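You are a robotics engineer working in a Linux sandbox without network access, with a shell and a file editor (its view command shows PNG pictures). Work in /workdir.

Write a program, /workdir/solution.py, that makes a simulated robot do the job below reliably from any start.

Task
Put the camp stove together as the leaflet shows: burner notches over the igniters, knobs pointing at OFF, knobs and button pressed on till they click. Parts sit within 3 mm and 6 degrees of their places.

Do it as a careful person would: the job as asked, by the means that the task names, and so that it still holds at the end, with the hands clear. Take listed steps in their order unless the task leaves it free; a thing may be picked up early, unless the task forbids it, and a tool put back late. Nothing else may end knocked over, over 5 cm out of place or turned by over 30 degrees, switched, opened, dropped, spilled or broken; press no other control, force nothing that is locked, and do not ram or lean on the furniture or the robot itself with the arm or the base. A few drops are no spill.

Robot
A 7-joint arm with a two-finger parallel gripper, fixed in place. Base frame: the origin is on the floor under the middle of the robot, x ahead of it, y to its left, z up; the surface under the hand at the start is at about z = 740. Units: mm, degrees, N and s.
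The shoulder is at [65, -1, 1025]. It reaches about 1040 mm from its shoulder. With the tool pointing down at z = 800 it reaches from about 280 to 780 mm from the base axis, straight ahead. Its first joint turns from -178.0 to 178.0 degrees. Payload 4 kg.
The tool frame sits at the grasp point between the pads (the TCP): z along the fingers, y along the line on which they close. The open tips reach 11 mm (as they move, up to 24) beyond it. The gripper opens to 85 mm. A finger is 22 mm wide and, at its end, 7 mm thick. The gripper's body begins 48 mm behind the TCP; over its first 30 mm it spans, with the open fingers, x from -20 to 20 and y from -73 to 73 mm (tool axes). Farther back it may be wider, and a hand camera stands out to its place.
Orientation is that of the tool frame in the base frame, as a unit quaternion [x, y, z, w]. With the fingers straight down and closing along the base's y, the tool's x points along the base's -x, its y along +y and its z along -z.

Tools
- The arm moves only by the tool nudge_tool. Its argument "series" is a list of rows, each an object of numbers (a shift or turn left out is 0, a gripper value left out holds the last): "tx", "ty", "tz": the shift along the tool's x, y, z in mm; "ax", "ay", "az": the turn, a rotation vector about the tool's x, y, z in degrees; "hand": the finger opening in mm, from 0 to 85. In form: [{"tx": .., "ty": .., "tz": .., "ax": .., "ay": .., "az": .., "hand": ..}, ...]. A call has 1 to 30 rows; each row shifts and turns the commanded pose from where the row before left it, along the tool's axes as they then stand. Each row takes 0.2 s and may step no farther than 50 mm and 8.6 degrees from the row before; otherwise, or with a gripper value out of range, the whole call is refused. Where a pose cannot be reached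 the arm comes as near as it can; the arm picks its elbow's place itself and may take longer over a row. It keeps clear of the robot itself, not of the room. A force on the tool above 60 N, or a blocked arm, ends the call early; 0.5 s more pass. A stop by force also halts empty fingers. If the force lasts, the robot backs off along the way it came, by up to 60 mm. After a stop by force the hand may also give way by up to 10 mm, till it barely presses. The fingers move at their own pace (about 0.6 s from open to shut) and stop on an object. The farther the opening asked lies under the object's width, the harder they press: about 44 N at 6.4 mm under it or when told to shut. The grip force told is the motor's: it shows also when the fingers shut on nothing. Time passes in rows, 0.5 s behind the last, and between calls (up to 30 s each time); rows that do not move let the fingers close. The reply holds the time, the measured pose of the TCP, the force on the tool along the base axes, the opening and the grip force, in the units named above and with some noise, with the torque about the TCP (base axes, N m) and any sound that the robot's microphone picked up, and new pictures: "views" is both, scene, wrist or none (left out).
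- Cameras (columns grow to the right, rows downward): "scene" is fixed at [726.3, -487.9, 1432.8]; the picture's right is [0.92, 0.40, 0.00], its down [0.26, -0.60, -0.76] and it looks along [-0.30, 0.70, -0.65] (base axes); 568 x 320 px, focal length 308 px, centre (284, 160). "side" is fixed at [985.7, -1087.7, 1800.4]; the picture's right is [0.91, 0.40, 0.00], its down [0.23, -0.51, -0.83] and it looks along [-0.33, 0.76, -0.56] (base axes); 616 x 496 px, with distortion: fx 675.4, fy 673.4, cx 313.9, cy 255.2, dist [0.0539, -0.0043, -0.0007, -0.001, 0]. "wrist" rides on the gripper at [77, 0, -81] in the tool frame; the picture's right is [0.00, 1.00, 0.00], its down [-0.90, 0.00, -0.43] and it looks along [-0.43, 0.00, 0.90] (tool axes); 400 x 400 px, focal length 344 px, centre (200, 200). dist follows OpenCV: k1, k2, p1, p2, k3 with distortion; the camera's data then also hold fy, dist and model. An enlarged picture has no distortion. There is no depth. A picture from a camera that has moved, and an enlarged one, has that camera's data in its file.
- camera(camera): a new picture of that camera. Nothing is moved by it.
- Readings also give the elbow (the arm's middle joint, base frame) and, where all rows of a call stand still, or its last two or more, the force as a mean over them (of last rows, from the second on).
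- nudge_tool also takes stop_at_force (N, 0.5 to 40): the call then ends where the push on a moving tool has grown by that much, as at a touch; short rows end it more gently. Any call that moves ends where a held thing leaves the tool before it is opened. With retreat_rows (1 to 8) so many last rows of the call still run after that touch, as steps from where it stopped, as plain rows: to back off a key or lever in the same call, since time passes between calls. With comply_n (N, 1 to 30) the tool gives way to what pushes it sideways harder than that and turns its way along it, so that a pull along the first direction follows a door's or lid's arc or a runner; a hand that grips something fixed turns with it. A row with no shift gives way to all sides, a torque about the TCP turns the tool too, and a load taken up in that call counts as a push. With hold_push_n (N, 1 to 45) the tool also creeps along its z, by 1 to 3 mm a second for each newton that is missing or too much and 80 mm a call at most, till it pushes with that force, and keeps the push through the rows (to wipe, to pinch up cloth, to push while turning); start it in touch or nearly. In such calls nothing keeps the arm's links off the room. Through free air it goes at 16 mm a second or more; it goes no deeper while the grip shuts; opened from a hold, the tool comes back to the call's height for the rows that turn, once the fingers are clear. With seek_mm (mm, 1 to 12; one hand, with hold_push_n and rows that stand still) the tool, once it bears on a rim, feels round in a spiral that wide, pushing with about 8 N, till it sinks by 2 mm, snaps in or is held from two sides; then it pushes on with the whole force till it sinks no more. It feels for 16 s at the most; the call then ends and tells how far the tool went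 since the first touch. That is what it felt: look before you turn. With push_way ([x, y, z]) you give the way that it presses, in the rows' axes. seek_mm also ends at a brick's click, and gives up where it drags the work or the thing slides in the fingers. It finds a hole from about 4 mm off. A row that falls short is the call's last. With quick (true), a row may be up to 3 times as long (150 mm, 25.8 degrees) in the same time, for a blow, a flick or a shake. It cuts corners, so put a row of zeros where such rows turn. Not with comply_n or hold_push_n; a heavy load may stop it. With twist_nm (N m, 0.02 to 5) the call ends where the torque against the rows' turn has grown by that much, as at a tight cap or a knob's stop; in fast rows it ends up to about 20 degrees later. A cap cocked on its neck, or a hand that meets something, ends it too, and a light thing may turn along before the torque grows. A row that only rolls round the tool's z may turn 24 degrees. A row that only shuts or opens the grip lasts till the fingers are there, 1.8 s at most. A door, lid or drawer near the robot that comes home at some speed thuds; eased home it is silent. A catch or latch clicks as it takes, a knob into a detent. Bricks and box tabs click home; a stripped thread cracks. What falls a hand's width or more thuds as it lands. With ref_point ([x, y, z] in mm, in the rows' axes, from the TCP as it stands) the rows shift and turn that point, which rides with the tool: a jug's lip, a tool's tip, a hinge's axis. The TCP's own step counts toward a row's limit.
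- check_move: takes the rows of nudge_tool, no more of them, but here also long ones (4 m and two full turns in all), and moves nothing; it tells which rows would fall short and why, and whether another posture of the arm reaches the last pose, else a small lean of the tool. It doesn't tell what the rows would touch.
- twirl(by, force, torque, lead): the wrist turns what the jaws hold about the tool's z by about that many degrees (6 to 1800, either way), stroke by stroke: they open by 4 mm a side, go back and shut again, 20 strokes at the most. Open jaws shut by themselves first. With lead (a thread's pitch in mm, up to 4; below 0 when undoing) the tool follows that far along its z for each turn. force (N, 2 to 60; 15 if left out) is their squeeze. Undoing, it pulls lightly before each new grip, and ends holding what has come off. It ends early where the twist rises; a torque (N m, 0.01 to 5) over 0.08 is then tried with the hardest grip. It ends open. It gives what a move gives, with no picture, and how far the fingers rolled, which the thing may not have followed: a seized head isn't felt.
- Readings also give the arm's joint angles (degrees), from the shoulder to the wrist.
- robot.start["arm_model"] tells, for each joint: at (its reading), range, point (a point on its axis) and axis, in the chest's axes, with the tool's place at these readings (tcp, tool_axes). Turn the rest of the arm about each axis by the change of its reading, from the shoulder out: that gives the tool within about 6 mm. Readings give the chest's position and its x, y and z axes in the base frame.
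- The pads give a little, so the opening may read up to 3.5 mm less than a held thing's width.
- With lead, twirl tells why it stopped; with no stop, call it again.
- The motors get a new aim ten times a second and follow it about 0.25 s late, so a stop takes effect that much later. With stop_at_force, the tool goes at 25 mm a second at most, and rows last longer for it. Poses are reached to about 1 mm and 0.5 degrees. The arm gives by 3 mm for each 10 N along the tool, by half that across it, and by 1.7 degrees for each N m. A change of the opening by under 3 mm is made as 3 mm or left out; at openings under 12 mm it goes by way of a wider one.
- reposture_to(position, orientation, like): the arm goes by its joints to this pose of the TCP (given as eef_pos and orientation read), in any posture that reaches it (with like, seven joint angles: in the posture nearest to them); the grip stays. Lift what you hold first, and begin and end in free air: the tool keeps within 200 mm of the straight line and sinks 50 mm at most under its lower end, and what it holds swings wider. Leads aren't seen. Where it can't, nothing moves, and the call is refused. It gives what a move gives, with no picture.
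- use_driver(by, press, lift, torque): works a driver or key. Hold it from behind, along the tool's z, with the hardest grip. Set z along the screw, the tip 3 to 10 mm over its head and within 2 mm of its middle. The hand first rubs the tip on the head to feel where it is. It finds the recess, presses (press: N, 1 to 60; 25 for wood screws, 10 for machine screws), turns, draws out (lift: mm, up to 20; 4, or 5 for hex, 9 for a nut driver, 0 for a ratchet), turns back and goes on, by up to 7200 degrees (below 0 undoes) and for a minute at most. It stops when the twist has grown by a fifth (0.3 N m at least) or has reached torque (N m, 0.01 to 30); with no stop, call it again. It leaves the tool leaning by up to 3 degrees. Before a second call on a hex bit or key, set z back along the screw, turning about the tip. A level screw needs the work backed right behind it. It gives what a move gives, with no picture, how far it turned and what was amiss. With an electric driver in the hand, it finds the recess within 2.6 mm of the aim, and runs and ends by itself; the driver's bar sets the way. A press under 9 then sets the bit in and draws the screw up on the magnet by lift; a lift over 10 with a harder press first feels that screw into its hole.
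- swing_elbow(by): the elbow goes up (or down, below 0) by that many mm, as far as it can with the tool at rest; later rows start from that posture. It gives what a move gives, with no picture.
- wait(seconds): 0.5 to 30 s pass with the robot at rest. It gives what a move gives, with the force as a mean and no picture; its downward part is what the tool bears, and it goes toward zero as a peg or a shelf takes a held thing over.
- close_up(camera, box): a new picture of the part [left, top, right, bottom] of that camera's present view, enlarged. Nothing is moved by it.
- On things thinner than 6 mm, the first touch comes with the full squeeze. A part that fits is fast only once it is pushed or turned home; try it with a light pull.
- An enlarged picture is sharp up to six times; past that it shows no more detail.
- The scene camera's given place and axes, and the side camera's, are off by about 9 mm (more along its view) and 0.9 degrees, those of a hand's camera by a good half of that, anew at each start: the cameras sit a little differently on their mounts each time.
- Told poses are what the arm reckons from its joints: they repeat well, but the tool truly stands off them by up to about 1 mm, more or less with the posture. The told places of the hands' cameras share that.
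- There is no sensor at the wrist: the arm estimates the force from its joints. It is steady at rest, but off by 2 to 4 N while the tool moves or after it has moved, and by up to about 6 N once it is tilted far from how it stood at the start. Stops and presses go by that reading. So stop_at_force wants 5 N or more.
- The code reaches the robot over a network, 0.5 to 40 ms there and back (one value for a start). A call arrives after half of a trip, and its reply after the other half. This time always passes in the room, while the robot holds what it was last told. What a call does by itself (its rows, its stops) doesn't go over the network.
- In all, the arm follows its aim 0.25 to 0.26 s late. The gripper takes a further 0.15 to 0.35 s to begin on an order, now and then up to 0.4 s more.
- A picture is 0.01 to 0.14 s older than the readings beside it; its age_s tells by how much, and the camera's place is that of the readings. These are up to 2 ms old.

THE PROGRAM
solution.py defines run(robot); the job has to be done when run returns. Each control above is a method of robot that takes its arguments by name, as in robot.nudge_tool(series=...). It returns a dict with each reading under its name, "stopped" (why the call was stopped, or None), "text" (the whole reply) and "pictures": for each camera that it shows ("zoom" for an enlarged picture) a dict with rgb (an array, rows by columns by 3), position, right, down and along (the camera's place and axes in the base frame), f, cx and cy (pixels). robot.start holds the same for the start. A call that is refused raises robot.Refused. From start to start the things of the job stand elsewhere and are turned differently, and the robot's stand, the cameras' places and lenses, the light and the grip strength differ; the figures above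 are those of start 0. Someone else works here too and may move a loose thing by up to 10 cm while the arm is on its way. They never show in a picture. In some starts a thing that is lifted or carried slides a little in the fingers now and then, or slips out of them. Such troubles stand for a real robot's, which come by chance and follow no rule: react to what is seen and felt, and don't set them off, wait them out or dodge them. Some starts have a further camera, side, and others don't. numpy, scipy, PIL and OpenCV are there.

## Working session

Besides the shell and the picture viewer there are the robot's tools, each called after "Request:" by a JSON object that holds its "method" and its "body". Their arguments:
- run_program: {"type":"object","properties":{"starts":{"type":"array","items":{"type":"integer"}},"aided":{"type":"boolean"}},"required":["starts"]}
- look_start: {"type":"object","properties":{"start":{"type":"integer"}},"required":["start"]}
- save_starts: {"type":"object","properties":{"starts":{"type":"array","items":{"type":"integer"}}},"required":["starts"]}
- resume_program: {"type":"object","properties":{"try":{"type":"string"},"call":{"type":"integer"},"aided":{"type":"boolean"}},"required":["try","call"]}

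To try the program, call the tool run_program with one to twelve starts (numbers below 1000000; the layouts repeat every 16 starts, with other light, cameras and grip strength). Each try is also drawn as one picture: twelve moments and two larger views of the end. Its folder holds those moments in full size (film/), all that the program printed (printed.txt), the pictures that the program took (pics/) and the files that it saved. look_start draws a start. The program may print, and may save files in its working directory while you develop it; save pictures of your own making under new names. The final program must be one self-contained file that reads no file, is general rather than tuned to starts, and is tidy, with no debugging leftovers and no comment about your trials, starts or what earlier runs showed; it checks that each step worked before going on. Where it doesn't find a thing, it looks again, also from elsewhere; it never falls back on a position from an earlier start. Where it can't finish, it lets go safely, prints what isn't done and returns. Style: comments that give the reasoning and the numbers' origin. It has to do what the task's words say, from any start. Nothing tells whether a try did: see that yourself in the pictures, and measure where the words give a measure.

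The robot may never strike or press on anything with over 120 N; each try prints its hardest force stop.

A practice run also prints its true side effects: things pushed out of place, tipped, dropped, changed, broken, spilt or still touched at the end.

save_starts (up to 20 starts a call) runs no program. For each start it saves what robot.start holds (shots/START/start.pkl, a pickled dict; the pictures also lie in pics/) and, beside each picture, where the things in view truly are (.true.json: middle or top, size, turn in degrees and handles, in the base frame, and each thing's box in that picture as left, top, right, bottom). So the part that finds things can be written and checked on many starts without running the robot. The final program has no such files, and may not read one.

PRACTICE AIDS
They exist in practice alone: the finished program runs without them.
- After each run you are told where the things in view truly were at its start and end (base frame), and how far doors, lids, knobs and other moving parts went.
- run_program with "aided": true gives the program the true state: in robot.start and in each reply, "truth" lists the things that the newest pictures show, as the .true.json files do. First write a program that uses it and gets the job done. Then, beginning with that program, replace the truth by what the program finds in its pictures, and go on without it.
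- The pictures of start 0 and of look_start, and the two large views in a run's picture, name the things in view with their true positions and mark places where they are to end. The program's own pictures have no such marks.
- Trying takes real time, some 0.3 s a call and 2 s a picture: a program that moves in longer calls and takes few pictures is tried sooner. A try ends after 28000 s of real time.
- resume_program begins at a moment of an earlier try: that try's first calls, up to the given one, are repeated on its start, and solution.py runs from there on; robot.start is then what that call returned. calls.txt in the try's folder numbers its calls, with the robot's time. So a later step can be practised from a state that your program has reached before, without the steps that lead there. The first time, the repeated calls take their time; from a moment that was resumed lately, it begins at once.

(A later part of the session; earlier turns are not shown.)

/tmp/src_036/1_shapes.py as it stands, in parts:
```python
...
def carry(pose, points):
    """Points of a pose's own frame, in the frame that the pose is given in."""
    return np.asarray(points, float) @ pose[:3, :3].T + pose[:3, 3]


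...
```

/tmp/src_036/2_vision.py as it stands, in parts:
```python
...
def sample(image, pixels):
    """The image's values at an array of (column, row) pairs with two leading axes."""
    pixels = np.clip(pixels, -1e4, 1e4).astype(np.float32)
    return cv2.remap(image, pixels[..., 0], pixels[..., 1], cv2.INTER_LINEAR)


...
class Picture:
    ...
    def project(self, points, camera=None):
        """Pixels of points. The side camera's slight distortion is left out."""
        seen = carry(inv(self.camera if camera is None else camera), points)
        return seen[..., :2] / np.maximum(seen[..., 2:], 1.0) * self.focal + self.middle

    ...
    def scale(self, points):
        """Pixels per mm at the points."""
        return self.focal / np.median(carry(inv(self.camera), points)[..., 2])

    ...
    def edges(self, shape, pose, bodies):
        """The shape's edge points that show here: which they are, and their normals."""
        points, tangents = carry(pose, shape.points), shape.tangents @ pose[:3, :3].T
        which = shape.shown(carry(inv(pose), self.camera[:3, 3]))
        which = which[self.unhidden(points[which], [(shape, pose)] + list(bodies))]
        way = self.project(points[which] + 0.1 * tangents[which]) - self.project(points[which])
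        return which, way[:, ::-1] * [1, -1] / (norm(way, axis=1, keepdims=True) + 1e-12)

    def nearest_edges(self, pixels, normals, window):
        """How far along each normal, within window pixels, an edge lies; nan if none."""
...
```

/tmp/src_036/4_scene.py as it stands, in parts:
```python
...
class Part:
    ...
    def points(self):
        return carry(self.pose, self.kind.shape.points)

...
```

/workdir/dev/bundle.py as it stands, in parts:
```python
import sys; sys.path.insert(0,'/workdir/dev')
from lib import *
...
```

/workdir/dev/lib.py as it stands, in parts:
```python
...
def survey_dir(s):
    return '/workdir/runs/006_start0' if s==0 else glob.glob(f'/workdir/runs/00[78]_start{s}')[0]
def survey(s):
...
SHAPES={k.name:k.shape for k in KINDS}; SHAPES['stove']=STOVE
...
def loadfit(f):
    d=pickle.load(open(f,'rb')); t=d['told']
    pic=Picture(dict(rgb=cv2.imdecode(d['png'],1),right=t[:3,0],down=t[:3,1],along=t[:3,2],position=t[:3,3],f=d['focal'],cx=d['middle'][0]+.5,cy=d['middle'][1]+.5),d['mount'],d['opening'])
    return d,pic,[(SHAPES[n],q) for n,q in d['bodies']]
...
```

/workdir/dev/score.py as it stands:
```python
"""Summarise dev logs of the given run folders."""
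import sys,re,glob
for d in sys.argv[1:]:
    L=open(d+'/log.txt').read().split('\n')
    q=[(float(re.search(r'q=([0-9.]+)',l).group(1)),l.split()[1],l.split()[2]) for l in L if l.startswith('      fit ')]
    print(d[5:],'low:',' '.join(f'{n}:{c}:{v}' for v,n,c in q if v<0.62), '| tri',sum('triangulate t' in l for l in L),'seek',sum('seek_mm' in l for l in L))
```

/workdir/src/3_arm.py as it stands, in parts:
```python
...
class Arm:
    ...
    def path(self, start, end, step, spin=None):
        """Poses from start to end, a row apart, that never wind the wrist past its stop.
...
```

```bash
cd /workdir; cat src/1_shapes.py
```

```text
"""Put the camp stove together in the order of its leaflet.

Drip bowls, burner heads, flame caps, pan supports, knobs, igniter button.

Everything is found by laying edge models of the stove and its parts over pictures of the
hand camera. A held part and its seat are measured from one and the same pose just above
the seat, so that errors of the arm and of the camera's mount cancel. Each part is felt
home by force and looked at again before the next one is fetched.

Units are mm, degrees, N and s. Poses are 4 x 4 matrices in the robot's base frame.
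"""
import copy
import dataclasses
import functools
import heapq
import itertools
import re

import cv2
import numpy as np
from scipy.optimize import least_squares
from scipy.spatial.transform import Rotation


class Trouble(Exception):
    """A step did not work out; the message says what was seen or felt."""


# ---------------------------------------------------------------------------- geometry

UP = np.array([0.0, 0.0, 1.0])
inv = np.linalg.inv
norm = np.linalg.norm


def frame(place=(0, 0, 0), turn=(0, 0, 0)):
    """A pose from a place and a rotation vector."""
    pose = np.eye(4)
    pose[:3, :3] = cv2.Rodrigues(np.radians(np.asarray(turn, float)))[0]
    pose[:3, 3] = place
    return pose


def level(place=(0, 0, 0), yaw=0.0):
    """An upright pose."""
    return frame(place, (0, 0, yaw))


def pointing_down(place, yaw, tilt=0.0):
    """A tool pose with x towards yaw; a tilt swings the fingers to the camera's side."""
    return level(place, yaw) @ np.diag([1.0, -1, -1, 1]) @ frame(turn=(0, tilt, 0))


def shifted(pose, by):
    return frame(by) @ pose


def carry(pose, points):
    """Points of a pose's own frame, in the frame that the pose is given in."""
    return np.asarray(points, float) @ pose[:3, :3].T + pose[:3, 3]


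def turn_of(pose):
    return np.degrees(Rotation.from_matrix(pose[:3, :3]).as_rotvec())


def azimuth(vector):
    return np.degrees(np.arctan2(vector[1], vector[0]))


def yaw_of(pose):
    return azimuth(pose[:, 0])


def tilt_of(pose):
    return np.degrees(np.arccos(np.clip(pose[2, 2], -1, 1)))


def wrap(angle, period=360.0):
    return (angle + period / 2) % period - period / 2


def steps(span, step):
    """Offsets from -span to span that include zero."""
    count = int(round(span / step))
    return np.arange(-count, count + 1) * step


def grid(*axes):
    """All combinations of the axes' values, one in each row."""
    return np.array(list(itertools.product(*axes)), float)


# ------------------------------------------------------------------------------ shapes

# An edge shows from everywhere, only where its outer side faces the eye (the foot of a
# wall), or only where it faces away (a rounded edge, which is sharp as an outline alone).
# A part that has toppled also shows the edges under it and the outline of its round wall.
ALWAYS, FACING, AWAY, UNDER, OUTLINE = range(5)


class Shape:
    """The edges that a thing shows, and upright tubes and boxes that fill its body."""

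    def __init__(self, spacing=1.5):
        self.spacing = spacing
        self.points = np.zeros((0, 3))
        self.tangents = np.zeros((0, 3))
        self.sides = np.zeros(0, int)
        self.tubes = []
        self.boxes = []

    def _add(self, points, tangents, side):
        self.points = np.vstack([self.points, points])
        self.tangents = np.vstack([self.tangents, tangents])
        self.sides = np.append(self.sides, np.full(len(points), side))

    def circle(self, radius, z, side=ALWAYS, at=(0, 0), count=None):
        count = count or max(16, int(2 * np.pi * radius / self.spacing))
        angle = (np.arange(count) + 0.5) * 2 * np.pi / count
        cos, sin = np.cos(angle), np.sin(angle)
        points = np.column_stack([at[0] + radius * cos, at[1] + radius * sin, 0 * cos + z])
        self._add(points, np.column_stack([-sin, cos, 0 * cos]), side)

    def line(self, start, end, side=ALWAYS, spacing=None):
        """A straight edge; its outer side is on the right, seen from above."""
        start, way = np.array(start, float), np.subtract(end, start)
        count = max(2, int(norm(way) / (spacing or self.spacing)))
        along = (np.arange(count)[:, None] + 0.5) / count
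        self._add(start + along * way, np.tile(way / norm(way), (count, 1)), side)

    def rectangle(self, x0, x1, half, z, side=ALWAYS, yaw=0.0, corner=0.0, spacing=None):
        """A level rectangle along x, turned by yaw, without its rounded corners."""
        corners = carry(level(yaw=yaw),
                        [(x0, -half, z), (x1, -half, z), (x1, half, z), (x0, half, z)])
        for start, end in zip(corners, np.roll(corners, -1, 0)):
            cut = corner * (end - start) / norm(end - start)
            self.line(start + cut, end - cut, side, spacing)

    def wall(self, radius, z0, z1):
        """Upright lines round a cylinder, of which those on its outline will show."""
        for yaw in range(0, 360, 12):
            self.line(*carry(level(yaw=yaw), [(radius, 0, z0), (radius, 0, z1)]), OUTLINE)

    def tube(self, inner, outer, z0, z1, at=(0, 0)):
        self.tubes.append((np.array(at, float), inner, outer, z0, z1))

    def box(self, low, high, yaw=0.0):
        pose = level(yaw=yaw) @ frame(np.add(low, high) / 2)
        self.boxes.append((inv(pose), np.abs(np.subtract(high, low)) / 2))

    def shown(self, eye):
        """The indices of the edge points that show from eye, unless a body hides them."""
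        rays = eye - self.points
        facing = (np.cross(self.tangents, UP) * rays).sum(1) >= 0
        below, aslant = rays[:, 2] < 0, norm(rays[:, :2], axis=1)
        # Of a wall's lines, 12 degrees apart, the one that the ray grazes is its outline.
        grazed = (np.abs((self.points * rays)[:, :2].sum(1))
                  < np.sin(np.radians(6.5)) * aslant * norm(self.points[:, :2], axis=1))
        return np.flatnonzero(np.choose(self.sides, [
            True, facing | below, facing == below, below, grazed & (aslant > 1.5 * rays[:, 2])]))

    def round_part(self):
        """The same shape with only those edges that stay the same when it turns on its axis."""
        other = copy.copy(self)
        keep = np.abs((self.points * self.tangents)[:, :2].sum(1)) < 1e-6
        other.points, other.tangents = self.points[keep], self.tangents[keep]
        other.sides = self.sides[keep]
        return other

    def hides(self, eye, points):
        """Which of the points lie behind or in the body, seen from eye."""
        skin = 0.2  # keeps an edge from being hidden by the very body it lies on
        hidden = np.zeros(len(points), bool)
        ray = eye - points + 1e-9
        for at, inner, outer, z0, z1 in self.tubes:
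            ends = (np.array([[z0 + skin], [z1 - skin]]) - points[:, 2]) / ray[:, 2]
            first, last = np.clip(np.sort(ends, 0), 0, 1)
            start, way = points[:, :2] - at, ray[:, :2]
            nearest = np.clip(-(start * way).sum(1) / (way * way).sum(1), first, last)
            radii = [norm(start + t[:, None] * way, axis=1) for t in (nearest, first, last)]
            hidden |= ((last > first) & (radii[0] < outer - skin)
                       & (np.maximum(radii[1], radii[2]) > inner + skin))
        for into, half in self.boxes:
            start, way = carry(into, points), ray @ into[:3, :3].T
            ends = np.sort([(skin - half - start) / way, (half - skin - start) / way], 0)
            hidden |= np.maximum(ends[0].max(1), 0) < np.minimum(ends[1].min(1), 1)
        return hidden

    def distance(self, points):
        """The least distance of the points from the body; below zero inside it."""
        excesses = [np.abs(carry(into, points)) - half for into, half in self.boxes]
        for at, inner, outer, z0, z1 in self.tubes:
            radius, z = norm(points[:, :2] - at, axis=1), points[:, 2]
            beside = np.maximum(radius - outer, inner - radius) if inner else radius - outer
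            excesses.append(np.column_stack([beside, np.maximum(z - z1, z0 - z)]))
        return min((norm(np.maximum(e, 0), axis=1) + np.minimum(e.max(1), 0)).min()
                   for e in excesses)


TABLE_Z = 740.0  # as the task tells it

# The kit's dimensions were triangulated with the hand camera, to about 0.2 mm. A thing's
# origin is the middle of its underside. The stove's x runs along its front towards the
# small burner and its y to its back, which is where the OFF marks lie from the stems.
STOVE_HALF = np.array([210.0, 135.0])
STOVE_TOP, WELL_FLOOR = 70.0, 50.0
STEM_FOOT, STEM_TOP = 73.0, 83.5
LARGE, SMALL = (-103.0, 35.0), (103.0, 35.0)
LEFT_STEM, MIDDLE_STEM, RIGHT_STEM = (-103.0, -98.0), (0.0, -98.0), (103.0, -98.0)
LEG_RADIUS = 86.0
DIAGONALS = (45, 135, 225, 315)


def stove_shape():
    """A box with two wells, in each a pedestal with jet and igniter, and three stems."""
    shape = Shape(3.0)
    shape.rectangle(-STOVE_HALF[0], STOVE_HALF[0], STOVE_HALF[1], STOVE_TOP, spacing=7)
    shape.box((*-STOVE_HALF, 0), (*STOVE_HALF, WELL_FLOOR))
    shape.box((-7, 135, 20), (7, 152, 50))  # gas inlet
    # The top leaves a square free round each burner, which a tube narrows to the well.
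    for x0, y0, x1, y1 in ((-210, -135, 210, -25), (-210, 95, 210, 135), (-210, -26, -163, 96),
                           (-43, -26, 43, 96), (163, -26, 210, 96)):
        shape.box((x0, y0, 0), (x1, y1, STOVE_TOP))
    for burner, well, pedestal in ((LARGE, 60.1, 22.0), (SMALL, 50.1, 15.0)):
        shape.tube(well, 88, 0, STOVE_TOP, burner)
        shape.tube(0, pedestal, 0, STOVE_TOP, burner)
        shape.circle(well, STOVE_TOP, at=burner)
        shape.circle(pedestal, STOVE_TOP, at=burner, count=48)
        shape.circle(8.25, 81.3, at=burner, count=24)  # the jet and its chamfer
        shape.circle(10.0, 79.4, at=burner, count=24)
        shape.tube(0, 10.0, STOVE_TOP, 79.4, burner)
        shape.tube(0, 8.25, 79.0, 81.3, burner)
        igniter = (burner[0], burner[1] - pedestal - 4)
        shape.circle(2.25, 77.3, at=igniter, count=8)
        shape.tube(0, 2.25, 0, 77.3, igniter)
        for yaw in DIAGONALS:
            socket = burner + level(yaw=yaw)[:2, 0] * LEG_RADIUS
            shape.circle(8.45, 77.0, at=socket, count=24)
            shape.circle(8.45, STOVE_TOP, FACING, at=socket, count=24)
            shape.circle(4.75, 77.0, at=socket)
            shape.tube(4.75, 8.45, STOVE_TOP, 77.0, socket)
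    for stem in (LEFT_STEM, MIDDLE_STEM, RIGHT_STEM):
        shape.circle(7.85, STEM_FOOT, at=stem, count=36)
        shape.circle(2.3, STEM_TOP, at=stem, count=12)
        shape.circle(3.5, STEM_FOOT, FACING, at=stem)
        shape.tube(0, 3.5, STEM_FOOT, STEM_TOP - 1.2, stem)
    return shape


def bowl_shape(rim, hole):
    """A floor with a hole, a cone, a flat flange and an upright lip 2.5 mm thick."""
    shape = Shape(3.0)
    for radius, z in ((rim, 26.7), (rim - 2.5, 26.7), (rim - 11.5, 18.7), (rim - 16.6, 2.7),
                      (hole, 2.7)):
        shape.circle(radius, z)
    shape.circle(rim - 2.5, 18.9, AWAY)
    for radius, z in ((rim, 16.5), (rim - 14, 0), (hole, 0)):
        shape.circle(radius, z, UNDER)
    shape.tube(rim - 2.5, rim, 16.5, 26.7)
    shape.tube(rim - 11.5, rim, 16.5, 18.7)
    shape.tube(rim - 14, rim - 10, 2.7, 11)
    shape.tube(hole, rim - 14, 0, 2.7)
    return shape


def head_shape(radius):
    """A toothed ring with a chamfered boss; the notch, 7.1 mm wide, lies towards -y."""
    shape, boss, half = Shape(), radius - 7.25, 3.55
    shape.circle(radius, 0, FACING)
    shape.circle(boss, 14, FACING)
    shape.circle(boss, 18.5)
    shape.circle(boss - 1.5, 20)
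    shape.circle(10.6, 20)
    shape.circle(10.6, 0, UNDER)
    shape.wall(radius, 0, 14)
    back, mouth = -radius + 6.8, -np.sqrt(radius ** 2 - half ** 2)
    for x in (-half, half):
        shape.line((x, back, 14), (x, mouth, 14), spacing=0.3)
    shape.line((-half, back, 14), (half, back, 14), spacing=0.6)
    shape.tube(10.6, boss, 0, 18.5)
    shape.tube(10.6, boss - 1.5, 18, 20)
    shape.tube(10.6, radius, 0, 14)
    return shape


def puck_shape(radius, height, chamfer, hollow):
    """A flame cap or the button: a cylinder with a chamfered top and a hollow under it."""
    shape = Shape(radius / 16)
    shape.circle(radius, 0, FACING)
    shape.circle(radius, height - chamfer)
    shape.circle(radius - chamfer, height)
    shape.circle(hollow, 0, UNDER)
    shape.wall(radius, 0, height - chamfer)
    shape.tube(0, radius, 0, height - chamfer)
    shape.tube(0, radius - chamfer, 0, height)
    return shape


def button_shape():
    shape = puck_shape(10, 18, 2, 4.8)
    shape.circle(10, 10.85, FACING)  # a seam
    return shape


def support_shape():
    """A ring on four legs, each with a prong on top that points inwards."""
    shape = Shape(4.0)
    shape.circle(89.4, 22.0)
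    shape.circle(82.4, 22.5)
    shape.circle(89.4, 16, FACING)
    shape.circle(82.4, 16, AWAY)
    shape.tube(82.4, 89.4, 16, 22.5)
    for yaw in DIAGONALS:
        leg = level(yaw=yaw)[:2, 0] * LEG_RADIUS
        shape.rectangle(34.3, 88.6, 2.75, 40.2, AWAY, yaw, 1.0, spacing=1.5)
        shape.rectangle(34.3, 81.0, 2.75, 30.6, FACING, yaw, 1.0, spacing=1.5)
        shape.circle(3.9, 1.2, FACING, at=leg)
        shape.box((34.3, -2.75, 30.6), (88.6, 2.75, 40.2), yaw)
        shape.tube(0, 3.9, 1.2, 32, leg)
    return shape


def knob_shape():
    """A disc with a bar across it; the white pointer on the bar lies towards +y."""
    shape = Shape(1.2)
    shape.circle(18.8, 0.2, FACING)
    shape.circle(18.8, 11.5)
    shape.circle(17.6, 12.7)
    shape.circle(4.8, 0, UNDER, count=72)
    shape.wall(18.8, 0, 11.5)
    shape.rectangle(-17.6, 17.6, 5.75, 26.3, AWAY, 90, 2.0)
    shape.rectangle(3.1, 18.1, 1.5, 27.5, ALWAYS, 90, 0.2, spacing=0.6)
    shape.tube(0, 18.8, 0, 11.5)
    shape.tube(0, 17.6, 11, 12.7)
    shape.box((-5.75, -17.6, 12), (5.75, 17.6, 26.3))
    return shape


STOVE = stove_shape()

# The hand camera's rough mount, for planning views; the true one is measured at the start.
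CAMERA_TILT = 25.48
CAMERA = frame((76.8, 0, -80.5), (0, -CAMERA_TILT, 0)) @ level(yaw=90)
PAD_HALF = 11.0


def tip_depth(opening):
    """How far the fingertips reach beyond the TCP, as felt by touching a table."""
    return np.interp(opening, (0, 12, 25, 45, 60, 70, 85), (23.4, 24, 23.4, 21.1, 18.5, 16, 10.7))


@functools.lru_cache(None)
def hand_shape(opening):
    """Boxes round fingers, links, camera and wrist; its points cover their faces.

    Pads and body have the sizes that the task tells; the rest is as the cameras show it.
    """
    shape, half, tip = Shape(), opening / 2, tip_depth(opening)
    blocks = [((-20, -73, -110), (20, 73, -52)), ((-58, -18, -120), (-35, 18, -80)),
              ((-48, -48, -360), (48, 48, -95))]
    for side in (-1, 1):
        blocks += [((-PAD_HALF, side * half, tip - 16), (PAD_HALF, side * (half + 7.5), tip)),
                   ((-12, side * half, tip - 40), (12, side * (half + 12), tip - 16)),
                   ((-20, side * half, -52), (20, side * (half + 31), tip - 38))]
    for low, high in blocks:
        shape.box(low, high)
    # The camera and its bracket can hit things, but they hide nothing from it.
    blocks += [((60, -22, -110), (102, 22, -76)), ((40, -45, -175), (92, 45, -120))]
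    for low, high in blocks:
        apart = 6 + (tip - high[2]) / 6  # closest near the fingertips
        points = grid(*(np.linspace(a, b, int(abs(b - a) / apart) + 2) for a, b in zip(low, high)))
        on_face = ((points == low) | (points == high)).any(1)
        shape.points = np.vstack([shape.points, points[on_face]])
    return shape


@dataclasses.dataclass(eq=False)
class Kind:
    """What is known of one sort of part."""
    name: str
    shape: Shape
    radius: float
    height: float
    rings: list  # (radius, z) of the circles by which it is spotted from afar
    period: int  # the turn after which it looks the same again; 0 for a round part
    look: str  # 'dark', 'red' or 'metal'
    width: float  # the thickness that the fingers take
    band: tuple  # the heights between which they take it
    grips: list  # (x, y, yaw, cost): where they take it, and the direction of the tool's x
    seat_z: float  # the height of its underside when it is home
    lead: float  # how far above that it first meets the stove
    press: tuple = ()  # for a part that clicks on: the fingers' opening, and the z they bear on

    @property
    def size(self):
        """The radius of the ball that holds it."""
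        return np.hypot(self.radius, self.height / 2)

    @property
    def yaws(self):
        """The turns in which it is tried against a picture."""
        return np.linspace(0, self.period, 36 if self.period else 1, endpoint=False)


ALL_ROUND = range(0, 360, 15)


def grips_at(radius, directions, turns, cost=0.0):
    """Grips at a radius, with the tool's x turned from the outward direction."""
    return [(*level(yaw=direction)[:2, 0] * radius, direction + turn, cost)
            for direction in directions for turn in turns]


def bowl_kind(name, rim, hole):
    # Wider than the gripper, so it is held by its lip, right down to the flange. The
    # flange's underside, 16.5 mm up, comes to lie on the stove's top.
    return Kind(name, bowl_shape(rim, hole), rim, 26.7,
                rings=[(rim - 1.2, 27), (rim - 11.5, 20), (rim - 16.6, 3), (hole, 3)],
                period=0, look='metal', width=2.5, band=(19.3, 26.7),
                grips=grips_at(rim - 1.25, ALL_ROUND, (-90, 90)), seat_z=STOVE_TOP - 16.5, lead=28)


def head_kind(name, radius):
    # If it can be done, the notch stays 35 degrees off the pads and on the camera's side.
    turns = range(-55, 56, 10)
    grips = (grips_at(0, [-90], turns) + grips_at(0, [90], turns, cost=3)
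             + grips_at(0, [0, 180], range(-25, 26, 10), cost=12))
    return Kind(name, head_shape(radius), radius, 20,
                rings=[(radius - 1, 14), (radius - 8, 20), (10.6, 20)],
                period=360, look='metal', width=2 * radius, band=(2.5, 14),
                grips=grips, seat_z=STOVE_TOP, lead=11.3)


def cap_kind(name, radius):
    # Its recess goes over the head's boss, 6 mm high.
    return Kind(name, puck_shape(radius, 11, 1.5, radius - 7.15), radius, 11, rings=[(radius, 10)],
                period=0, look='dark', width=2 * radius, band=(1.8, 9.5),
                grips=grips_at(0, ALL_ROUND, [0]), seat_z=STOVE_TOP + 14, lead=6)


LARGE_BOWL = bowl_kind('large drip bowl', 67.3, 32.9)
SMALL_BOWL = bowl_kind('small drip bowl', 57.3, 25.9)
LARGE_HEAD = head_kind('large burner head', 29.0)
SMALL_HEAD = head_kind('small burner head', 22.0)
LARGE_CAP = cap_kind('large flame cap', 29.5)
SMALL_CAP = cap_kind('small flame cap', 22.5)
# Held by a prong's inner end, which is nearest to its centre of weight.
SUPPORT = Kind('pan support', support_shape(), 90, 41, rings=[(89.4, 20), (82.4, 20)],
               period=90, look='dark', width=5.5, band=(28.0, 40.2),
               grips=grips_at(48, DIAGONALS, (0, 180)), seat_z=STOVE_TOP, lead=7)
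# Held by its disc, which leaves the hand's yaw free; the bar passes between the fingers.
KNOB = Kind('knob', knob_shape(), 18.8, 27.5, rings=[(18.6, 10)],
            period=360, look='dark', width=37.6, band=(2.5, 11.5),
            grips=grips_at(0, ALL_ROUND, [0]), seat_z=STEM_FOOT, lead=10.5, press=(18, 12.7))
BUTTON = Kind('igniter button', button_shape(), 10, 18, rings=[(10, 14)],
              period=0, look='red', width=20.0, band=(4.0, 16),
              grips=grips_at(0, ALL_ROUND, [0]), seat_z=STEM_FOOT, lead=10.5, press=(0, 18))

# The leaflet's steps 2 to 7. Every part goes on unturned in the stove's frame, which puts
# the notches over the igniters, the legs into the sockets and the pointers at OFF.
STEPS = [(LARGE_BOWL, LARGE), (SMALL_BOWL, SMALL), (LARGE_HEAD, LARGE), (SMALL_HEAD, SMALL),
         (LARGE_CAP, LARGE), (SMALL_CAP, SMALL), (SUPPORT, LARGE), (SUPPORT, SMALL),
         (KNOB, LEFT_STEM), (KNOB, RIGHT_STEM), (BUTTON, MIDDLE_STEM)]
KINDS = list(dict.fromkeys(kind for kind, _ in STEPS))
```

```bash
cd /workdir; ls runs | tail -30; cat runs/036_start195/log.txt | head -30; cat runs/036_start195/printed.txt; cat runs/036_start195/calls.txt | tail -20; grep -l "robot's body" runs/*/log.txt
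```

```text
032_start180
032_start181
034_start176
034_start181
034_start182
034_start183
034_start184
034_start185
034_start186
034_start187
034_start188
034_start189
034_start190
034_start191
035_start0
036_start192
036_start193
036_start194
036_start195
036_start196
036_start197
036_start198
036_start199
036_start200
036_start201
036_start202
036_start203
037_start195
038_start193
039_start1
      nudge t=1.9 {} pos=[87.4, 365.7, 1095.7] F=[-0.1, -0.2, -1.2] w=85.2 gf=0.0 stopped=None [] 
      fit 1 fit_stove q=0.90 n=1190 (0.90) spread=
      fit 2 fit_stove q=0.89 n=1023 (0.89) spread=
      fit 3 fit_stove q=0.92 n=838 (0.92) spread=
      fit 4 fit_stove q=0.92 n=958 (0.92) spread=
      nudge t=37.7 {} pos=[77.0, 538.1, 1033.1] F=[-0.6, -0.2, -0.4] w=85.2 gf=0.1 stopped=stopped in row 1: the arm was blocked (arm near the robot's body); the commanded pose is now the measured one [('stops so far', 1), ('stopped in row 1', "the arm was blocked (arm near the robot's body); the commanded pose is now the measured one")] 
        move travel 258 miss [  90.   -237.69   43.55] [ 10.91   0.22 -24.  ]
  !! prepare t=37.7: a move was stopped: stopped in row 1: the arm was blocked (arm near the robot's body); the commanded pose is now the measured one
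  empty_hand t=37.7 
      nudge t=38.6 {} pos=[76.9, 538.2, 1033.4] F=[-0.5, 0.0, -0.5] w=85.2 gf=0.0 stopped=None [('stops so far', 1)] 
cpu 6.857379169
told mount [-0.07  0.2  -0.14 -0.03  0.07 -0.08] [0.17 0.26 0.22 0.04 0.04 0.05] [0.23 0.43 0.39 0.05 0.09 0.1 ]
Given up: a move was stopped: stopped in row 1: the arm was blocked (arm near the robot's body); the commanded pose is now the measured one.
Not put on: large drip bowl, small drip bowl, large burner head, small burner head, large flame cap, small flame cap, pan support, pan support, knob, knob, igniter button.
2 1.9 s nudge_tool
3 1.9 s camera
4 2.0 s camera
5 2.2 s camera
6 7.1 s nudge_tool
7 7.1 s camera
8 12.3 s nudge_tool
9 15.3 s reposture_to
10 15.3 s camera
11 19.7 s nudge_tool
12 19.7 s camera
13 24.0 s nudge_tool
14 27.0 s reposture_to
15 27.0 s camera
16 31.7 s nudge_tool
17 31.7 s camera
18 35.1 s nudge_tool
19 35.1 s camera
20 37.7 s nudge_tool
21 38.6 s nudge_tool
runs/014_start20/log.txt
runs/024_start9/log.txt
runs/031_start161/log.txt
runs/036_start193/log.txt
runs/036_start195/log.txt
```

```bash
cd /workdir; cat solution.py | tail -60; grep -n "robot's body" runs/03[0-6]*/log.txt | cut -c1-260
```

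```text
                return
        raise Trouble('the arm fell short of a pose')

    def lift(self, by, step=45.0):
        self.move(self.within_reach(shifted(self.pose, UP * by)), step)

    def feel(self, pose, step):
        """Go to a pose and tell if a touch stopped it. The force reads 4 N off in motion."""
        return bool(self.nudge(self.route(pose, step)[:30], stop_at_force=8))

    def push(self, force, **options):
        """Bear straight down with a force."""
        self.nudge([{}] * 6, hold_push_n=force, push_way=(-self.pose[2, :3]).tolist(), **options)

    def grip(self, opening):
        """Two more still rows let the fingers, which begin up to 0.75 s late, get there."""
        self.nudge([{'hand': float(opening)}, {}, {}])

    def raise_elbow(self, pose):
        """Go to a pose by the joints, which undoes a sagging elbow or a flipped wrist."""
        quaternion, joints = Rotation.from_matrix(pose[:3, :3]).as_quat(), self.posture(pose)
        if joints is None:
            raise Trouble('a pose was out of reach')
        try:
            self.reading = self.robot.reposture_to(
                position=pose[:3, 3].tolist(), orientation=quaternion.tolist(),
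                like=joints.tolist())
        except self.robot.Refused:
            self.move(pose)

    def hand_picture(self, data):
        return Picture(data, self.mount, [(hand_shape(round(self.opening)), self.pose)])

    def picture(self, camera='wrist'):
        data = self.robot.camera(camera=camera)['pictures'][camera]
        return self.hand_picture(data) if camera == 'wrist' else Picture(data)

    def close_up(self, points, margin):
        """An enlarged picture of the hand camera round some points, margin mm wider."""
        view = self.robot.start['pictures']['wrist']
        size = view['rgb'].shape[0]
        seen = carry(inv(self.pose @ CAMERA @ self.mount), points)
        pixels = np.clip(seen[:, :2] / seen[:, 2:] * view['f'] + [view['cx'], view['cy']], 0, size)
        half = np.ptp(pixels, axis=0).max() / 2 + margin * view['f'] / seen[:, 2].mean()
        half = np.clip(half, size / 12, size / 2)  # six times is the sharpest it gets
        middle = np.clip((pixels.min(0) + pixels.max(0)) / 2, half, size - half)
        box = np.concatenate([middle - half, middle + half]).clip(0, size).tolist()
        return self.hand_picture(self.robot.close_up(camera='wrist', box=box)['pictures']['zoom'])
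def run(robot):
    arm = Arm(robot)
    def show(l): r=arm.reading; print(l, r['elbow'], r['joint angles'], r['stopped'])
    for az, far, z, tw in ((80,500,950,0),(88,500,950,0),(88,500,950,25),(80,500,950,40),(95,650,950,0),(105,680,900,0),(92,350,1100,0)):
        pose = pointing_down((65+far*np.cos(np.radians(az)), far*np.sin(np.radians(az)), z), az)
        j = arm.posture(pose) + np.array([0.55,0,1,0,-0.5,0,0.4])*tw
        try:
            arm.reading = robot.reposture_to(position=pose[:3,3].tolist(), orientation=Rotation.from_matrix(pose[:3,:3]).as_quat().tolist(), like=j.tolist())
        except robot.Refused as e:
            print('refused', az, e); continue
        show('at %d %d %d' % (az, far, tw))
        arm.reading = robot.swing_elbow(by=-20); show('    swung')
runs/031_start161/log.txt:119:      nudge t=248.1 {} pos=[54.9, 502.7, 930.8] F=[0.6, 0.3, 0.7] w=73.2 gf=0.1 stopped=stopped in row 19: the arm was blocked (arm near the robot's body); the commanded pose is now the measured one [('stops so far', 1), ('stopped
runs/031_start161/log.txt:121:  !! take t=248.1: a move was stopped: stopped in row 19: the arm was blocked (arm near the robot's body); the commanded pose is now the measured one
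runs/036_start193/log.txt:119:      nudge t=226.7 {} pos=[59.6, 497.6, 934.0] F=[0.5, -0.8, -0.6] w=73.3 gf=0.0 stopped=stopped in row 16: the arm was blocked (arm near the robot's body); the commanded pose is now the measured one [('stops so far', 1), ('stopp
runs/036_start193/log.txt:121:  !! take t=226.7: a move was stopped: stopped in row 16: the arm was blocked (arm near the robot's body); the commanded pose is now the measured one
runs/036_start195/log.txt:6:      nudge t=37.7 {} pos=[77.0, 538.1, 1033.1] F=[-0.6, -0.2, -0.4] w=85.2 gf=0.1 stopped=stopped in row 1: the arm was blocked (arm near the robot's body); the commanded pose is now the measured one [('stops so far', 1), ('stopped
runs/036_start195/log.txt:8:  !! prepare t=37.7: a move was stopped: stopped in row 1: the arm was blocked (arm near the robot's body); the commanded pose is now the measured one
```

```bash
cd /workdir; for d in 037_start195 038_start193 039_start1; do echo == $d; cat runs/$d/printed.txt | cut -c1-220; done; sed -n 112,130p runs/036_start193/log.txt | cut -c1-250
```

```text
== 037_start195
{'eef_pos': [77.2, 538.4, 1033.1], 'orientation': [0.699, 0.681, 0.158, -0.15], 'joint angles': [99.8, 15.8, 15.2, 96.3, -7.0, 43.4, 6.4], 'elbow': [46.0, 116.1, 1429.0]} ['stopped', 'text', 'clock', 'eef_pos', 'orientat
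clock: 38.4
eef_pos: [77.1, 538.5, 1033.4]
orientation: [0.699, 0.681, 0.158, -0.15]
ft_force: [-0.5, -0.1, -0.4]
mean force: [-0.52, -0.03, -0.48]
moment: [0.0, -0.15, -0.07]
gripper_width: 85.2
gripper_force: 0.1
joint angles: [99.8, 15.8, 15.2, 96.3, -7.0, 43.4, 6.4]
elbow: [46.0, 116.1, 1429.0]
joints allow a turn about the tool's z of: [0.0, -230.0]
chest position: [0.1, -0.0, 1024.8]
chest axes: [[1.0, 0.0, 0.0], [0.0, 1.0, 0.0], [0.0, 0.0, 1.0]]
stops so far: 1
30 [46.0, 116.1, 1429.0] [99.8, 15.8, 15.2, 96.3, -7.0, 43.4, 6.4] None
30 [46.0, 116.1, 1429.0] [99.8, 15.8, 15.2, 96.3, -7.0, 43.4, 6.4] None
30 [46.0, 116.1, 1429.0] [99.8, 15.8, 15.2, 96.3, -7.0, 43.4, 6.4] None
-30 [193.9, 131.0, 1401.9] [46.9, 27.2, -61.2, 94.4, 38.1, 50.9, -30.7] None
-30 [245.0, 151.0, 1371.0] [41.7, 35.5, -76.5, 94.2, 51.8, 58.9, -40.8] None
-30 [275.9, 169.0, 1344.0] [40.4, 41.5, -85.2, 94.3, 59.8, 65.4, -46.2] None
-30 [302.2, 192.8, 1310.0] [40.8, 48.1, -93.4, 94.2, 67.4, 73.3, -50.7] None
== 038_start193
{'eef_pos': [45.1, 499.0, 913.1], 'orientation': [0.997, 0.001, 0.072, -0.001], 'joint angles': [99.5, 33.1, 4.6, 87.1, 6.6, 60.8, -98.8], 'elbow': [27.0, 227.8, 1377.0]}
-20 [125.9, 246.1, 1360.2] [76.5, 37.8, -33.9, 86.1, 30.7, 66.7, -118.4] [45.2, 498.8, 912.9] 228.2 None 125.9, 246.1, 1360.2]|chest position: [0.0, 0.0, 1024.9]|chest axes: [[1.0, 0.0, 0.0], [0.0, 1.0, 0.0], [0.0, 0.0, 
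-20 [164.2, 258.0, 1341.2] [69.6, 42.0, -47.7, 85.8, 40.0, 71.3, -125.5] [45.2, 498.9, 913.1] 229.4 None 164.2, 258.0, 1341.2]|chest position: [0.0, 0.0, 1024.9]|chest axes: [[1.0, 0.0, 0.0], [0.0, 1.0, 0.0], [0.0, 0.0, 
100 [72.1, 234.0, 1374.0] [88.3, 34.1, -13.5, 86.6, 17.7, 62.5, -108.0] [45.0, 498.9, 913.1] 231.4 None as the arm can: row 1|chest position: [0.0, 0.0, 1024.9]|chest axes: [[1.0, 0.0, 0.0], [0.0, 1.0, 0.0], [0.0, 0.0, 1
-15 [115.9, 244.0, 1363.1] [78.6, 36.9, -30.2, 86.1, 28.3, 65.8, -116.5] [45.3, 498.9, 913.1] 232.7 None 115.9, 244.0, 1363.1]|chest position: [0.0, 0.0, 1024.9]|chest axes: [[1.0, 0.0, 0.0], [0.0, 1.0, 0.0], [0.0, 0.0, 
100 [102.0, 239.9, 1368.1] [81.5, 35.8, -24.9, 86.3, 24.9, 64.5, -113.8] [45.0, 498.9, 913.0] 233.8 None as the arm can: row 1|chest position: [0.0, 0.0, 1024.9]|chest axes: [[1.0, 0.0, 0.0], [0.0, 1.0, 0.0], [0.0, 0.0, 
== 039_start1
at 80 500 0 [107.1, 209.1, 1386.9] [78.7, 30.6, -1.1, 83.4, 0.8, 66.0, 0.3] None
    swung [189.0, 201.1, 1372.0] [58.9, 35.0, -34.5, 82.6, 20.6, 68.7, -15.9] None
at 88 500 0 [79.1, 212.1, 1388.2] [86.2, 30.4, -1.6, 83.7, 0.8, 65.9, 0.1] None
    swung [159.1, 215.9, 1372.0] [66.9, 34.9, -34.3, 82.6, 20.2, 68.6, -15.8] None
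refused 88 it found no way there; nothing moved
at 80 500 40 [14.1, 232.9, 1372.0] [102.8, 33.8, 38.9, 84.5, -21.9, 69.5, 19.1] None
    swung [-23.0, 249.1, 1353.7] [110.2, 37.9, 53.6, 84.8, -31.1, 73.1, 26.8] None
at 95 650 0 [39.9, 334.9, 1277.9] [94.3, 53.0, -0.8, 40.4, 0.7, 86.7, 0.3] None
    swung [97.1, 345.9, 1260.9] [84.9, 56.3, -33.3, 39.6, 27.3, 89.2, -10.4] None
at 105 680 0 [-26.0, 355.1, 1233.0] [104.4, 60.3, -0.1, 34.1, -0.1, 85.7, 0.4] None
    swung [23.0, 372.1, 1217.0] [96.6, 63.3, -33.1, 33.3, 29.0, 88.0, -9.3] None
refused 92 it found no way there; nothing moved
      fit 35 fit_stove q=0.87 n=482 (0.87 0.87 0.86 0.87 0.86) spread=
      fit 36 verify q=0.88 n=213 (0.88) spread=
  verify t=212.6 [0.36 1.49 1.21] [ 1.77  0.08 -1.2 ] stove change [ 0.84 -0.83 -0.3 ] [0.05 0.02 0.03]
  empty_hand t=212.6 
      fit 37 inspect q=0.98 n=195 (0.98 0.98) spread=
  inspect t=218.2 True [ 46.18 499.18 740.  ] [-0.   -0.   -0.02]
  locate t=218.2 ===== large flame cap [ 46.18 499.18 740.  ] [-0.   -0.   -0.02]
      nudge t=226.7 {} pos=[59.6, 497.6, 934.0] F=[0.5, -0.8, -0.6] w=73.3 gf=0.0 stopped=stopped in row 16: the arm was blocked (arm near the robot's body); the commanded pose is now the measured one [('stops so far', 1), ('stopped in row 16', "the 
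        move travel 58 miss [ 17.38   1.58 -18.36] [ 15.     6.3  -71.87]
  !! take t=226.7: a move was stopped: stopped in row 16: the arm was blocked (arm near the robot's body); the commanded pose is now the measured one
  empty_hand t=226.7 
      nudge t=228.7 {} pos=[35.3, 467.7, 960.3] F=[0.9, -0.8, -1.8] w=85.1 gf=0.1 stopped=None [('stops so far', 1)] 
      fit 38 inspect q=0.98 n=195 (0.98 0.98) spread=
  inspect t=228.7 True [ 45.18 499.1  740.  ] [-0.   -0.   -0.02]
  locate t=228.7 ===== large flame cap [ 45.18 499.1  740.  ] [-0.   -0.   -0.02]
      nudge t=235.5 {} pos=[44.4, 499.4, 912.9] F=[0.5, -0.9, -1.1] w=73.3 gf=0.0 stopped=None [('stops so far', 1)] 
      nudge t=237.0 {} pos=[43.9, 499.0, 802.1] F=[0.2, -0.8, -2.0] w=73.3 gf=0.1 stopped=None [('stops so far', 1)] 
      fit 39 inspect q=0.78 n=230 (0.78 0.78) spread=
  inspect t=237.0 True [ 43.95 500.02 740.01] [ 0.    0.   -0.05]
```

```bash
cd /workdir; cat runs/036_start203/printed.txt; grep -n "inspect q" runs/036_start203/log.txt | head -40; python dev/score.py runs/036_* runs/034_* | cut -c1-330
```

```text
small drip bowl, try 1: it was no longer where it had been seen
small drip bowl, try 2: it was no longer where it had been seen
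small drip bowl, try 3: it was no longer where it had been seen
small drip bowl, try 4: it was no longer where it had been seen
small drip bowl, try 5: it was no longer where it had been seen
small drip bowl, try 6: it was no longer where it had been seen
small drip bowl, try 7: it was no longer where it had been seen
small drip bowl, try 8: it was no longer where it had been seen
small drip bowl, try 9: it was no longer where it had been seen
small drip bowl, try 10: it was no longer where it had been seen
The stove is put together.
8:      fit 5 inspect q=0.84 n=700 (0.84 0.84) spread=
11:      fit 6 inspect q=0.83 n=291 (0.83 0.83) spread=
35:      fit 13 inspect q=0.94 n=582 (0.94 0.94) spread=
38:      fit 14 inspect q=0.49 n=333 (0.47 0.47 0.49 0.49) spread=
42:      fit 15 inspect q=0.80 n=582 (0.80 0.80) spread=
45:      fit 16 inspect q=0.44 n=328 (0.44 0.44 0.44 0.44) spread=
49:      fit 17 inspect q=0.87 n=582 (0.87 0.87) spread=
52:      fit 18 inspect q=0.50 n=337 (0.47 0.47 0.50 0.50) spread=
56:      fit 19 inspect q=0.82 n=582 (0.82 0.82) spread=
59:      fit 20 inspect q=0.43 n=333 (0.43 0.43 0.43 0.43) spread=
63:      fit 21 inspect q=0.80 n=582 (0.80 0.80) spread=
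66:      fit 22 inspect q=0.44 n=337 (0.44 0.44 0.44 0.44) spread=
70:      fit 23 inspect q=0.81 n=582 (0.81 0.81) spread=
73:      fit 24 inspect q=0.49 n=336 (0.49 0.49 0.48 0.48) spread=
77:      fit 25 inspect q=0.80 n=582 (0.80 0.80) spread=
80:      fit 26 inspect q=0.42 n=330 (0.42 0.42 0.42 0.42) spread=
84:      fit 27 inspect q=0.79 n=582 (0.79 0.79) spread=
87:      fit 28 inspect q=0.46 n=331 (0.46 0.46 0.46 0.46) spread=
91:      fit 29 inspect q=0.86 n=582 (0.86 0.86) spread=
94:      fit 30 inspect q=0.43 n=330 (0.43 0.43 0.43 0.43) spread=
98:      fit 31 inspect q=0.80 n=582 (0.80 0.80) spread=
101:      fit 32 inspect q=0.49 n=335 (0.49 0.49 0.48 0.48) spread=
105:      fit 33 inspect q=0.84 n=582 (0.84 0.84) spread=
108:      fit 34 inspect q=0.67 n=334 (0.62 0.62 0.67 0.67) spread=
132:      fit 41 inspect q=0.97 n=272 (0.97 0.97) spread=
135:      fit 42 inspect q=0.72 n=358 (0.72 0.72) spread=
159:      fit 49 inspect q=0.95 n=213 (0.95 0.95) spread=
162:      fit 50 inspect q=0.94 n=279 (0.94 0.94) spread=
186:      fit 57 inspect q=0.95 n=195 (0.95 0.95) spread=
189:      fit 58 inspect q=0.83 n=224 (0.83 0.83) spread=
213:      fit 65 inspect q=1.00 n=193 (1.00 1.00) spread=
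216:      fit 66 inspect q=0.87 n=232 (0.87 0.87) spread=
240:      fit 73 inspect q=0.80 n=662 (0.80 0.80) spread=
244:      fit 74 inspect q=0.84 n=559 (0.84 0.84) spread=
268:      fit 81 inspect q=0.86 n=674 (0.86 0.86) spread=
271:      fit 82 inspect q=0.84 n=424 (0.84 0.84) spread=
295:      fit 89 inspect q=0.92 n=286 (0.92 0.92) spread=
298:      fit 90 inspect q=0.89 n=289 (0.89 0.89) spread=
328:      fit 97 inspect q=0.94 n=288 (0.94 0.94) spread=
331:      fit 98 inspect q=0.81 n=275 (0.81 0.81) spread=
036_start192 low:  | tri 0 seek 0
036_start193 low:  | tri 1 seek 0
036_start194 low: 38:inspect:0.11 | tri 2 seek 1
036_start195 low:  | tri 0 seek 0
036_start196 low: 78:inspect:0.11 | tri 0 seek 0
036_start197 low: 14:inspect:0.08 | tri 0 seek 1
036_start198 low:  | tri 2 seek 0
036_start199 low:  | tri 2 seek 0
036_start200 low: 90:views:0.55 | tri 6 seek 0
036_start201 low: 6:inspect:0.11 | tri 4 seek 1
036_start202 low:  | tri 0 seek 1
036_start203 low: 14:inspect:0.49 16:inspect:0.44 18:inspect:0.5 20:inspect:0.43 22:inspect:0.44 24:inspect:0.49 26:inspect:0.42 28:inspect:0.46 30:inspect:0.43 32:inspect:0.49 35:measure_held:0.61 | tri 0 seek 1
034_start176 low:  | tri 0 seek 0
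034_start181 low: 38:inspect:0.16 | tri 0 seek 0
034_start182 low: 15:views:0.54 | tri 5 seek 0
034_start183 low: 6:inspect:0.54 10:measure_held:0.6 14:inspect:0.57 | tri 0 seek 1
034_start184 low: 6:inspect:0.09 | tri 0 seek 0
034_start185 low:  | tri 0 seek 0
034_start186 low:  | tri 0 seek 1
034_start187 low: 30:inspect:0.29 | tri 0 seek 0
034_start188 low: 47:measure_held:0.58 | tri 1 seek 1
034_start189 low: 17:measure_held:0.61 | tri 2 seek 0
034_start190 low: 14:inspect:0.06 | tri 1 seek 0
034_start191 low: 54:inspect:0.05 | tri 0 seek 0
```

```bash
cd /workdir; cat > /tmp/glare.py <<'EOF'
import sys; sys.path.insert(0,'/workdir/dev')
from lib import *
for f in ['036_start203/fit_014','036_start203/fit_016','036_start203/fit_026','036_start203/fit_035','034_start183/fit_006','034_start183/fit_010','034_start183/fit_014','034_start187/fit_030','034_start188/fit_047','034_start189/fit_017','036_start194/fit_038','036_start197/fit_014','036_start201/fit_006']:
    d,pic,bodies=loadfit('/workdir/runs/'+f+'.pkl'); shape=SHAPES[d['shape']]; pose=d['pose']
    which,n=pic.edges(shape,pose,bodies); pts=carry(pose,shape.points[which]); px=pic.project(pts); sc=pic.scale(pts)
    gaps=pic.nearest_edges(px,n,max(1.5,0.35*sc)); ok=np.abs(gaps)<max(0.9,0.25*sc)
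    vals=np.stack([sample(pic.image,(px+k*n)[None])[0] for k in (-3,3)])**2*255
    out=[]
    for thr in (250,240,225):
        sat=(vals.max(2)>thr).all(0)
        out.append('%d: sat %.2f q %.2f'%(thr,sat.mean(),ok[~sat].mean()))
    print(f,d['shape'],d['caller'],'q %.2f ok %.2f grain %.4f scale %.1f'%(d['quality'],ok.mean(),pic.grain,sc),out)
EOF
python /tmp/glare.py
```

```text
036_start203/fit_014 small drip bowl inspect q 0.49 ok 0.33 grain 0.0057 scale 3.1 ['250: sat 0.07 q 0.35', '240: sat 0.08 q 0.34', '225: sat 0.09 q 0.34']
036_start203/fit_016 small drip bowl inspect q 0.44 ok 0.35 grain 0.0057 scale 3.1 ['250: sat 0.08 q 0.36', '240: sat 0.08 q 0.35', '225: sat 0.09 q 0.35']
036_start203/fit_026 small drip bowl inspect q 0.42 ok 0.35 grain 0.0057 scale 3.1 ['250: sat 0.08 q 0.36', '240: sat 0.09 q 0.36', '225: sat 0.10 q 0.36']
036_start203/fit_035 small drip bowl measure_held q 0.61 ok 0.59 grain 0.0070 scale 3.2 ['250: sat 0.00 q 0.59', '240: sat 0.00 q 0.59', '225: sat 0.00 q 0.59']
034_start183/fit_006 large drip bowl inspect q 0.54 ok 0.47 grain 0.0043 scale 2.7 ['250: sat 0.04 q 0.48', '240: sat 0.05 q 0.48', '225: sat 0.05 q 0.48']
034_start183/fit_010 large drip bowl measure_held q 0.60 ok 0.60 grain 0.0052 scale 2.9 ['250: sat 0.00 q 0.60', '240: sat 0.00 q 0.60', '225: sat 0.00 q 0.60']
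034_start183/fit_014 small drip bowl inspect q 0.57 ok 0.41 grain 0.0048 scale 3.1 ['250: sat 0.07 q 0.44', '240: sat 0.08 q 0.44', '225: sat 0.08 q 0.43']
034_start187/fit_030 small burner head inspect q 0.29 ok 0.23 grain 0.0052 scale 6.3 ['250: sat 0.00 q 0.23', '240: sat 0.00 q 0.23', '225: sat 0.00 q 0.23']
034_start188/fit_047 small flame cap measure_held q 0.58 ok 0.57 grain 0.0144 scale 6.2 ['250: sat 0.00 q 0.57', '240: sat 0.00 q 0.57', '225: sat 0.00 q 0.57']
034_start189/fit_017 small drip bowl measure_held q 0.61 ok 0.60 grain 0.0066 scale 3.2 ['250: sat 0.11 q 0.68', '240: sat 0.12 q 0.68', '225: sat 0.13 q 0.68']
036_start194/fit_038 large flame cap inspect q 0.11 ok 0.09 grain 0.0071 scale 5.1 ['250: sat 0.00 q 0.09', '240: sat 0.00 q 0.09', '225: sat 0.00 q 0.09']
036_start197/fit_014 small drip bowl inspect q 0.08 ok 0.07 grain 0.0051 scale 3.0 ['250: sat 0.00 q 0.07', '240: sat 0.00 q 0.07', '225: sat 0.00 q 0.07']
036_start201/fit_006 large drip bowl inspect q 0.11 ok 0.12 grain 0.0034 scale 2.7 ['250: sat 0.00 q 0.12', '240: sat 0.00 q 0.12', '225: sat 0.00 q 0.12']
```

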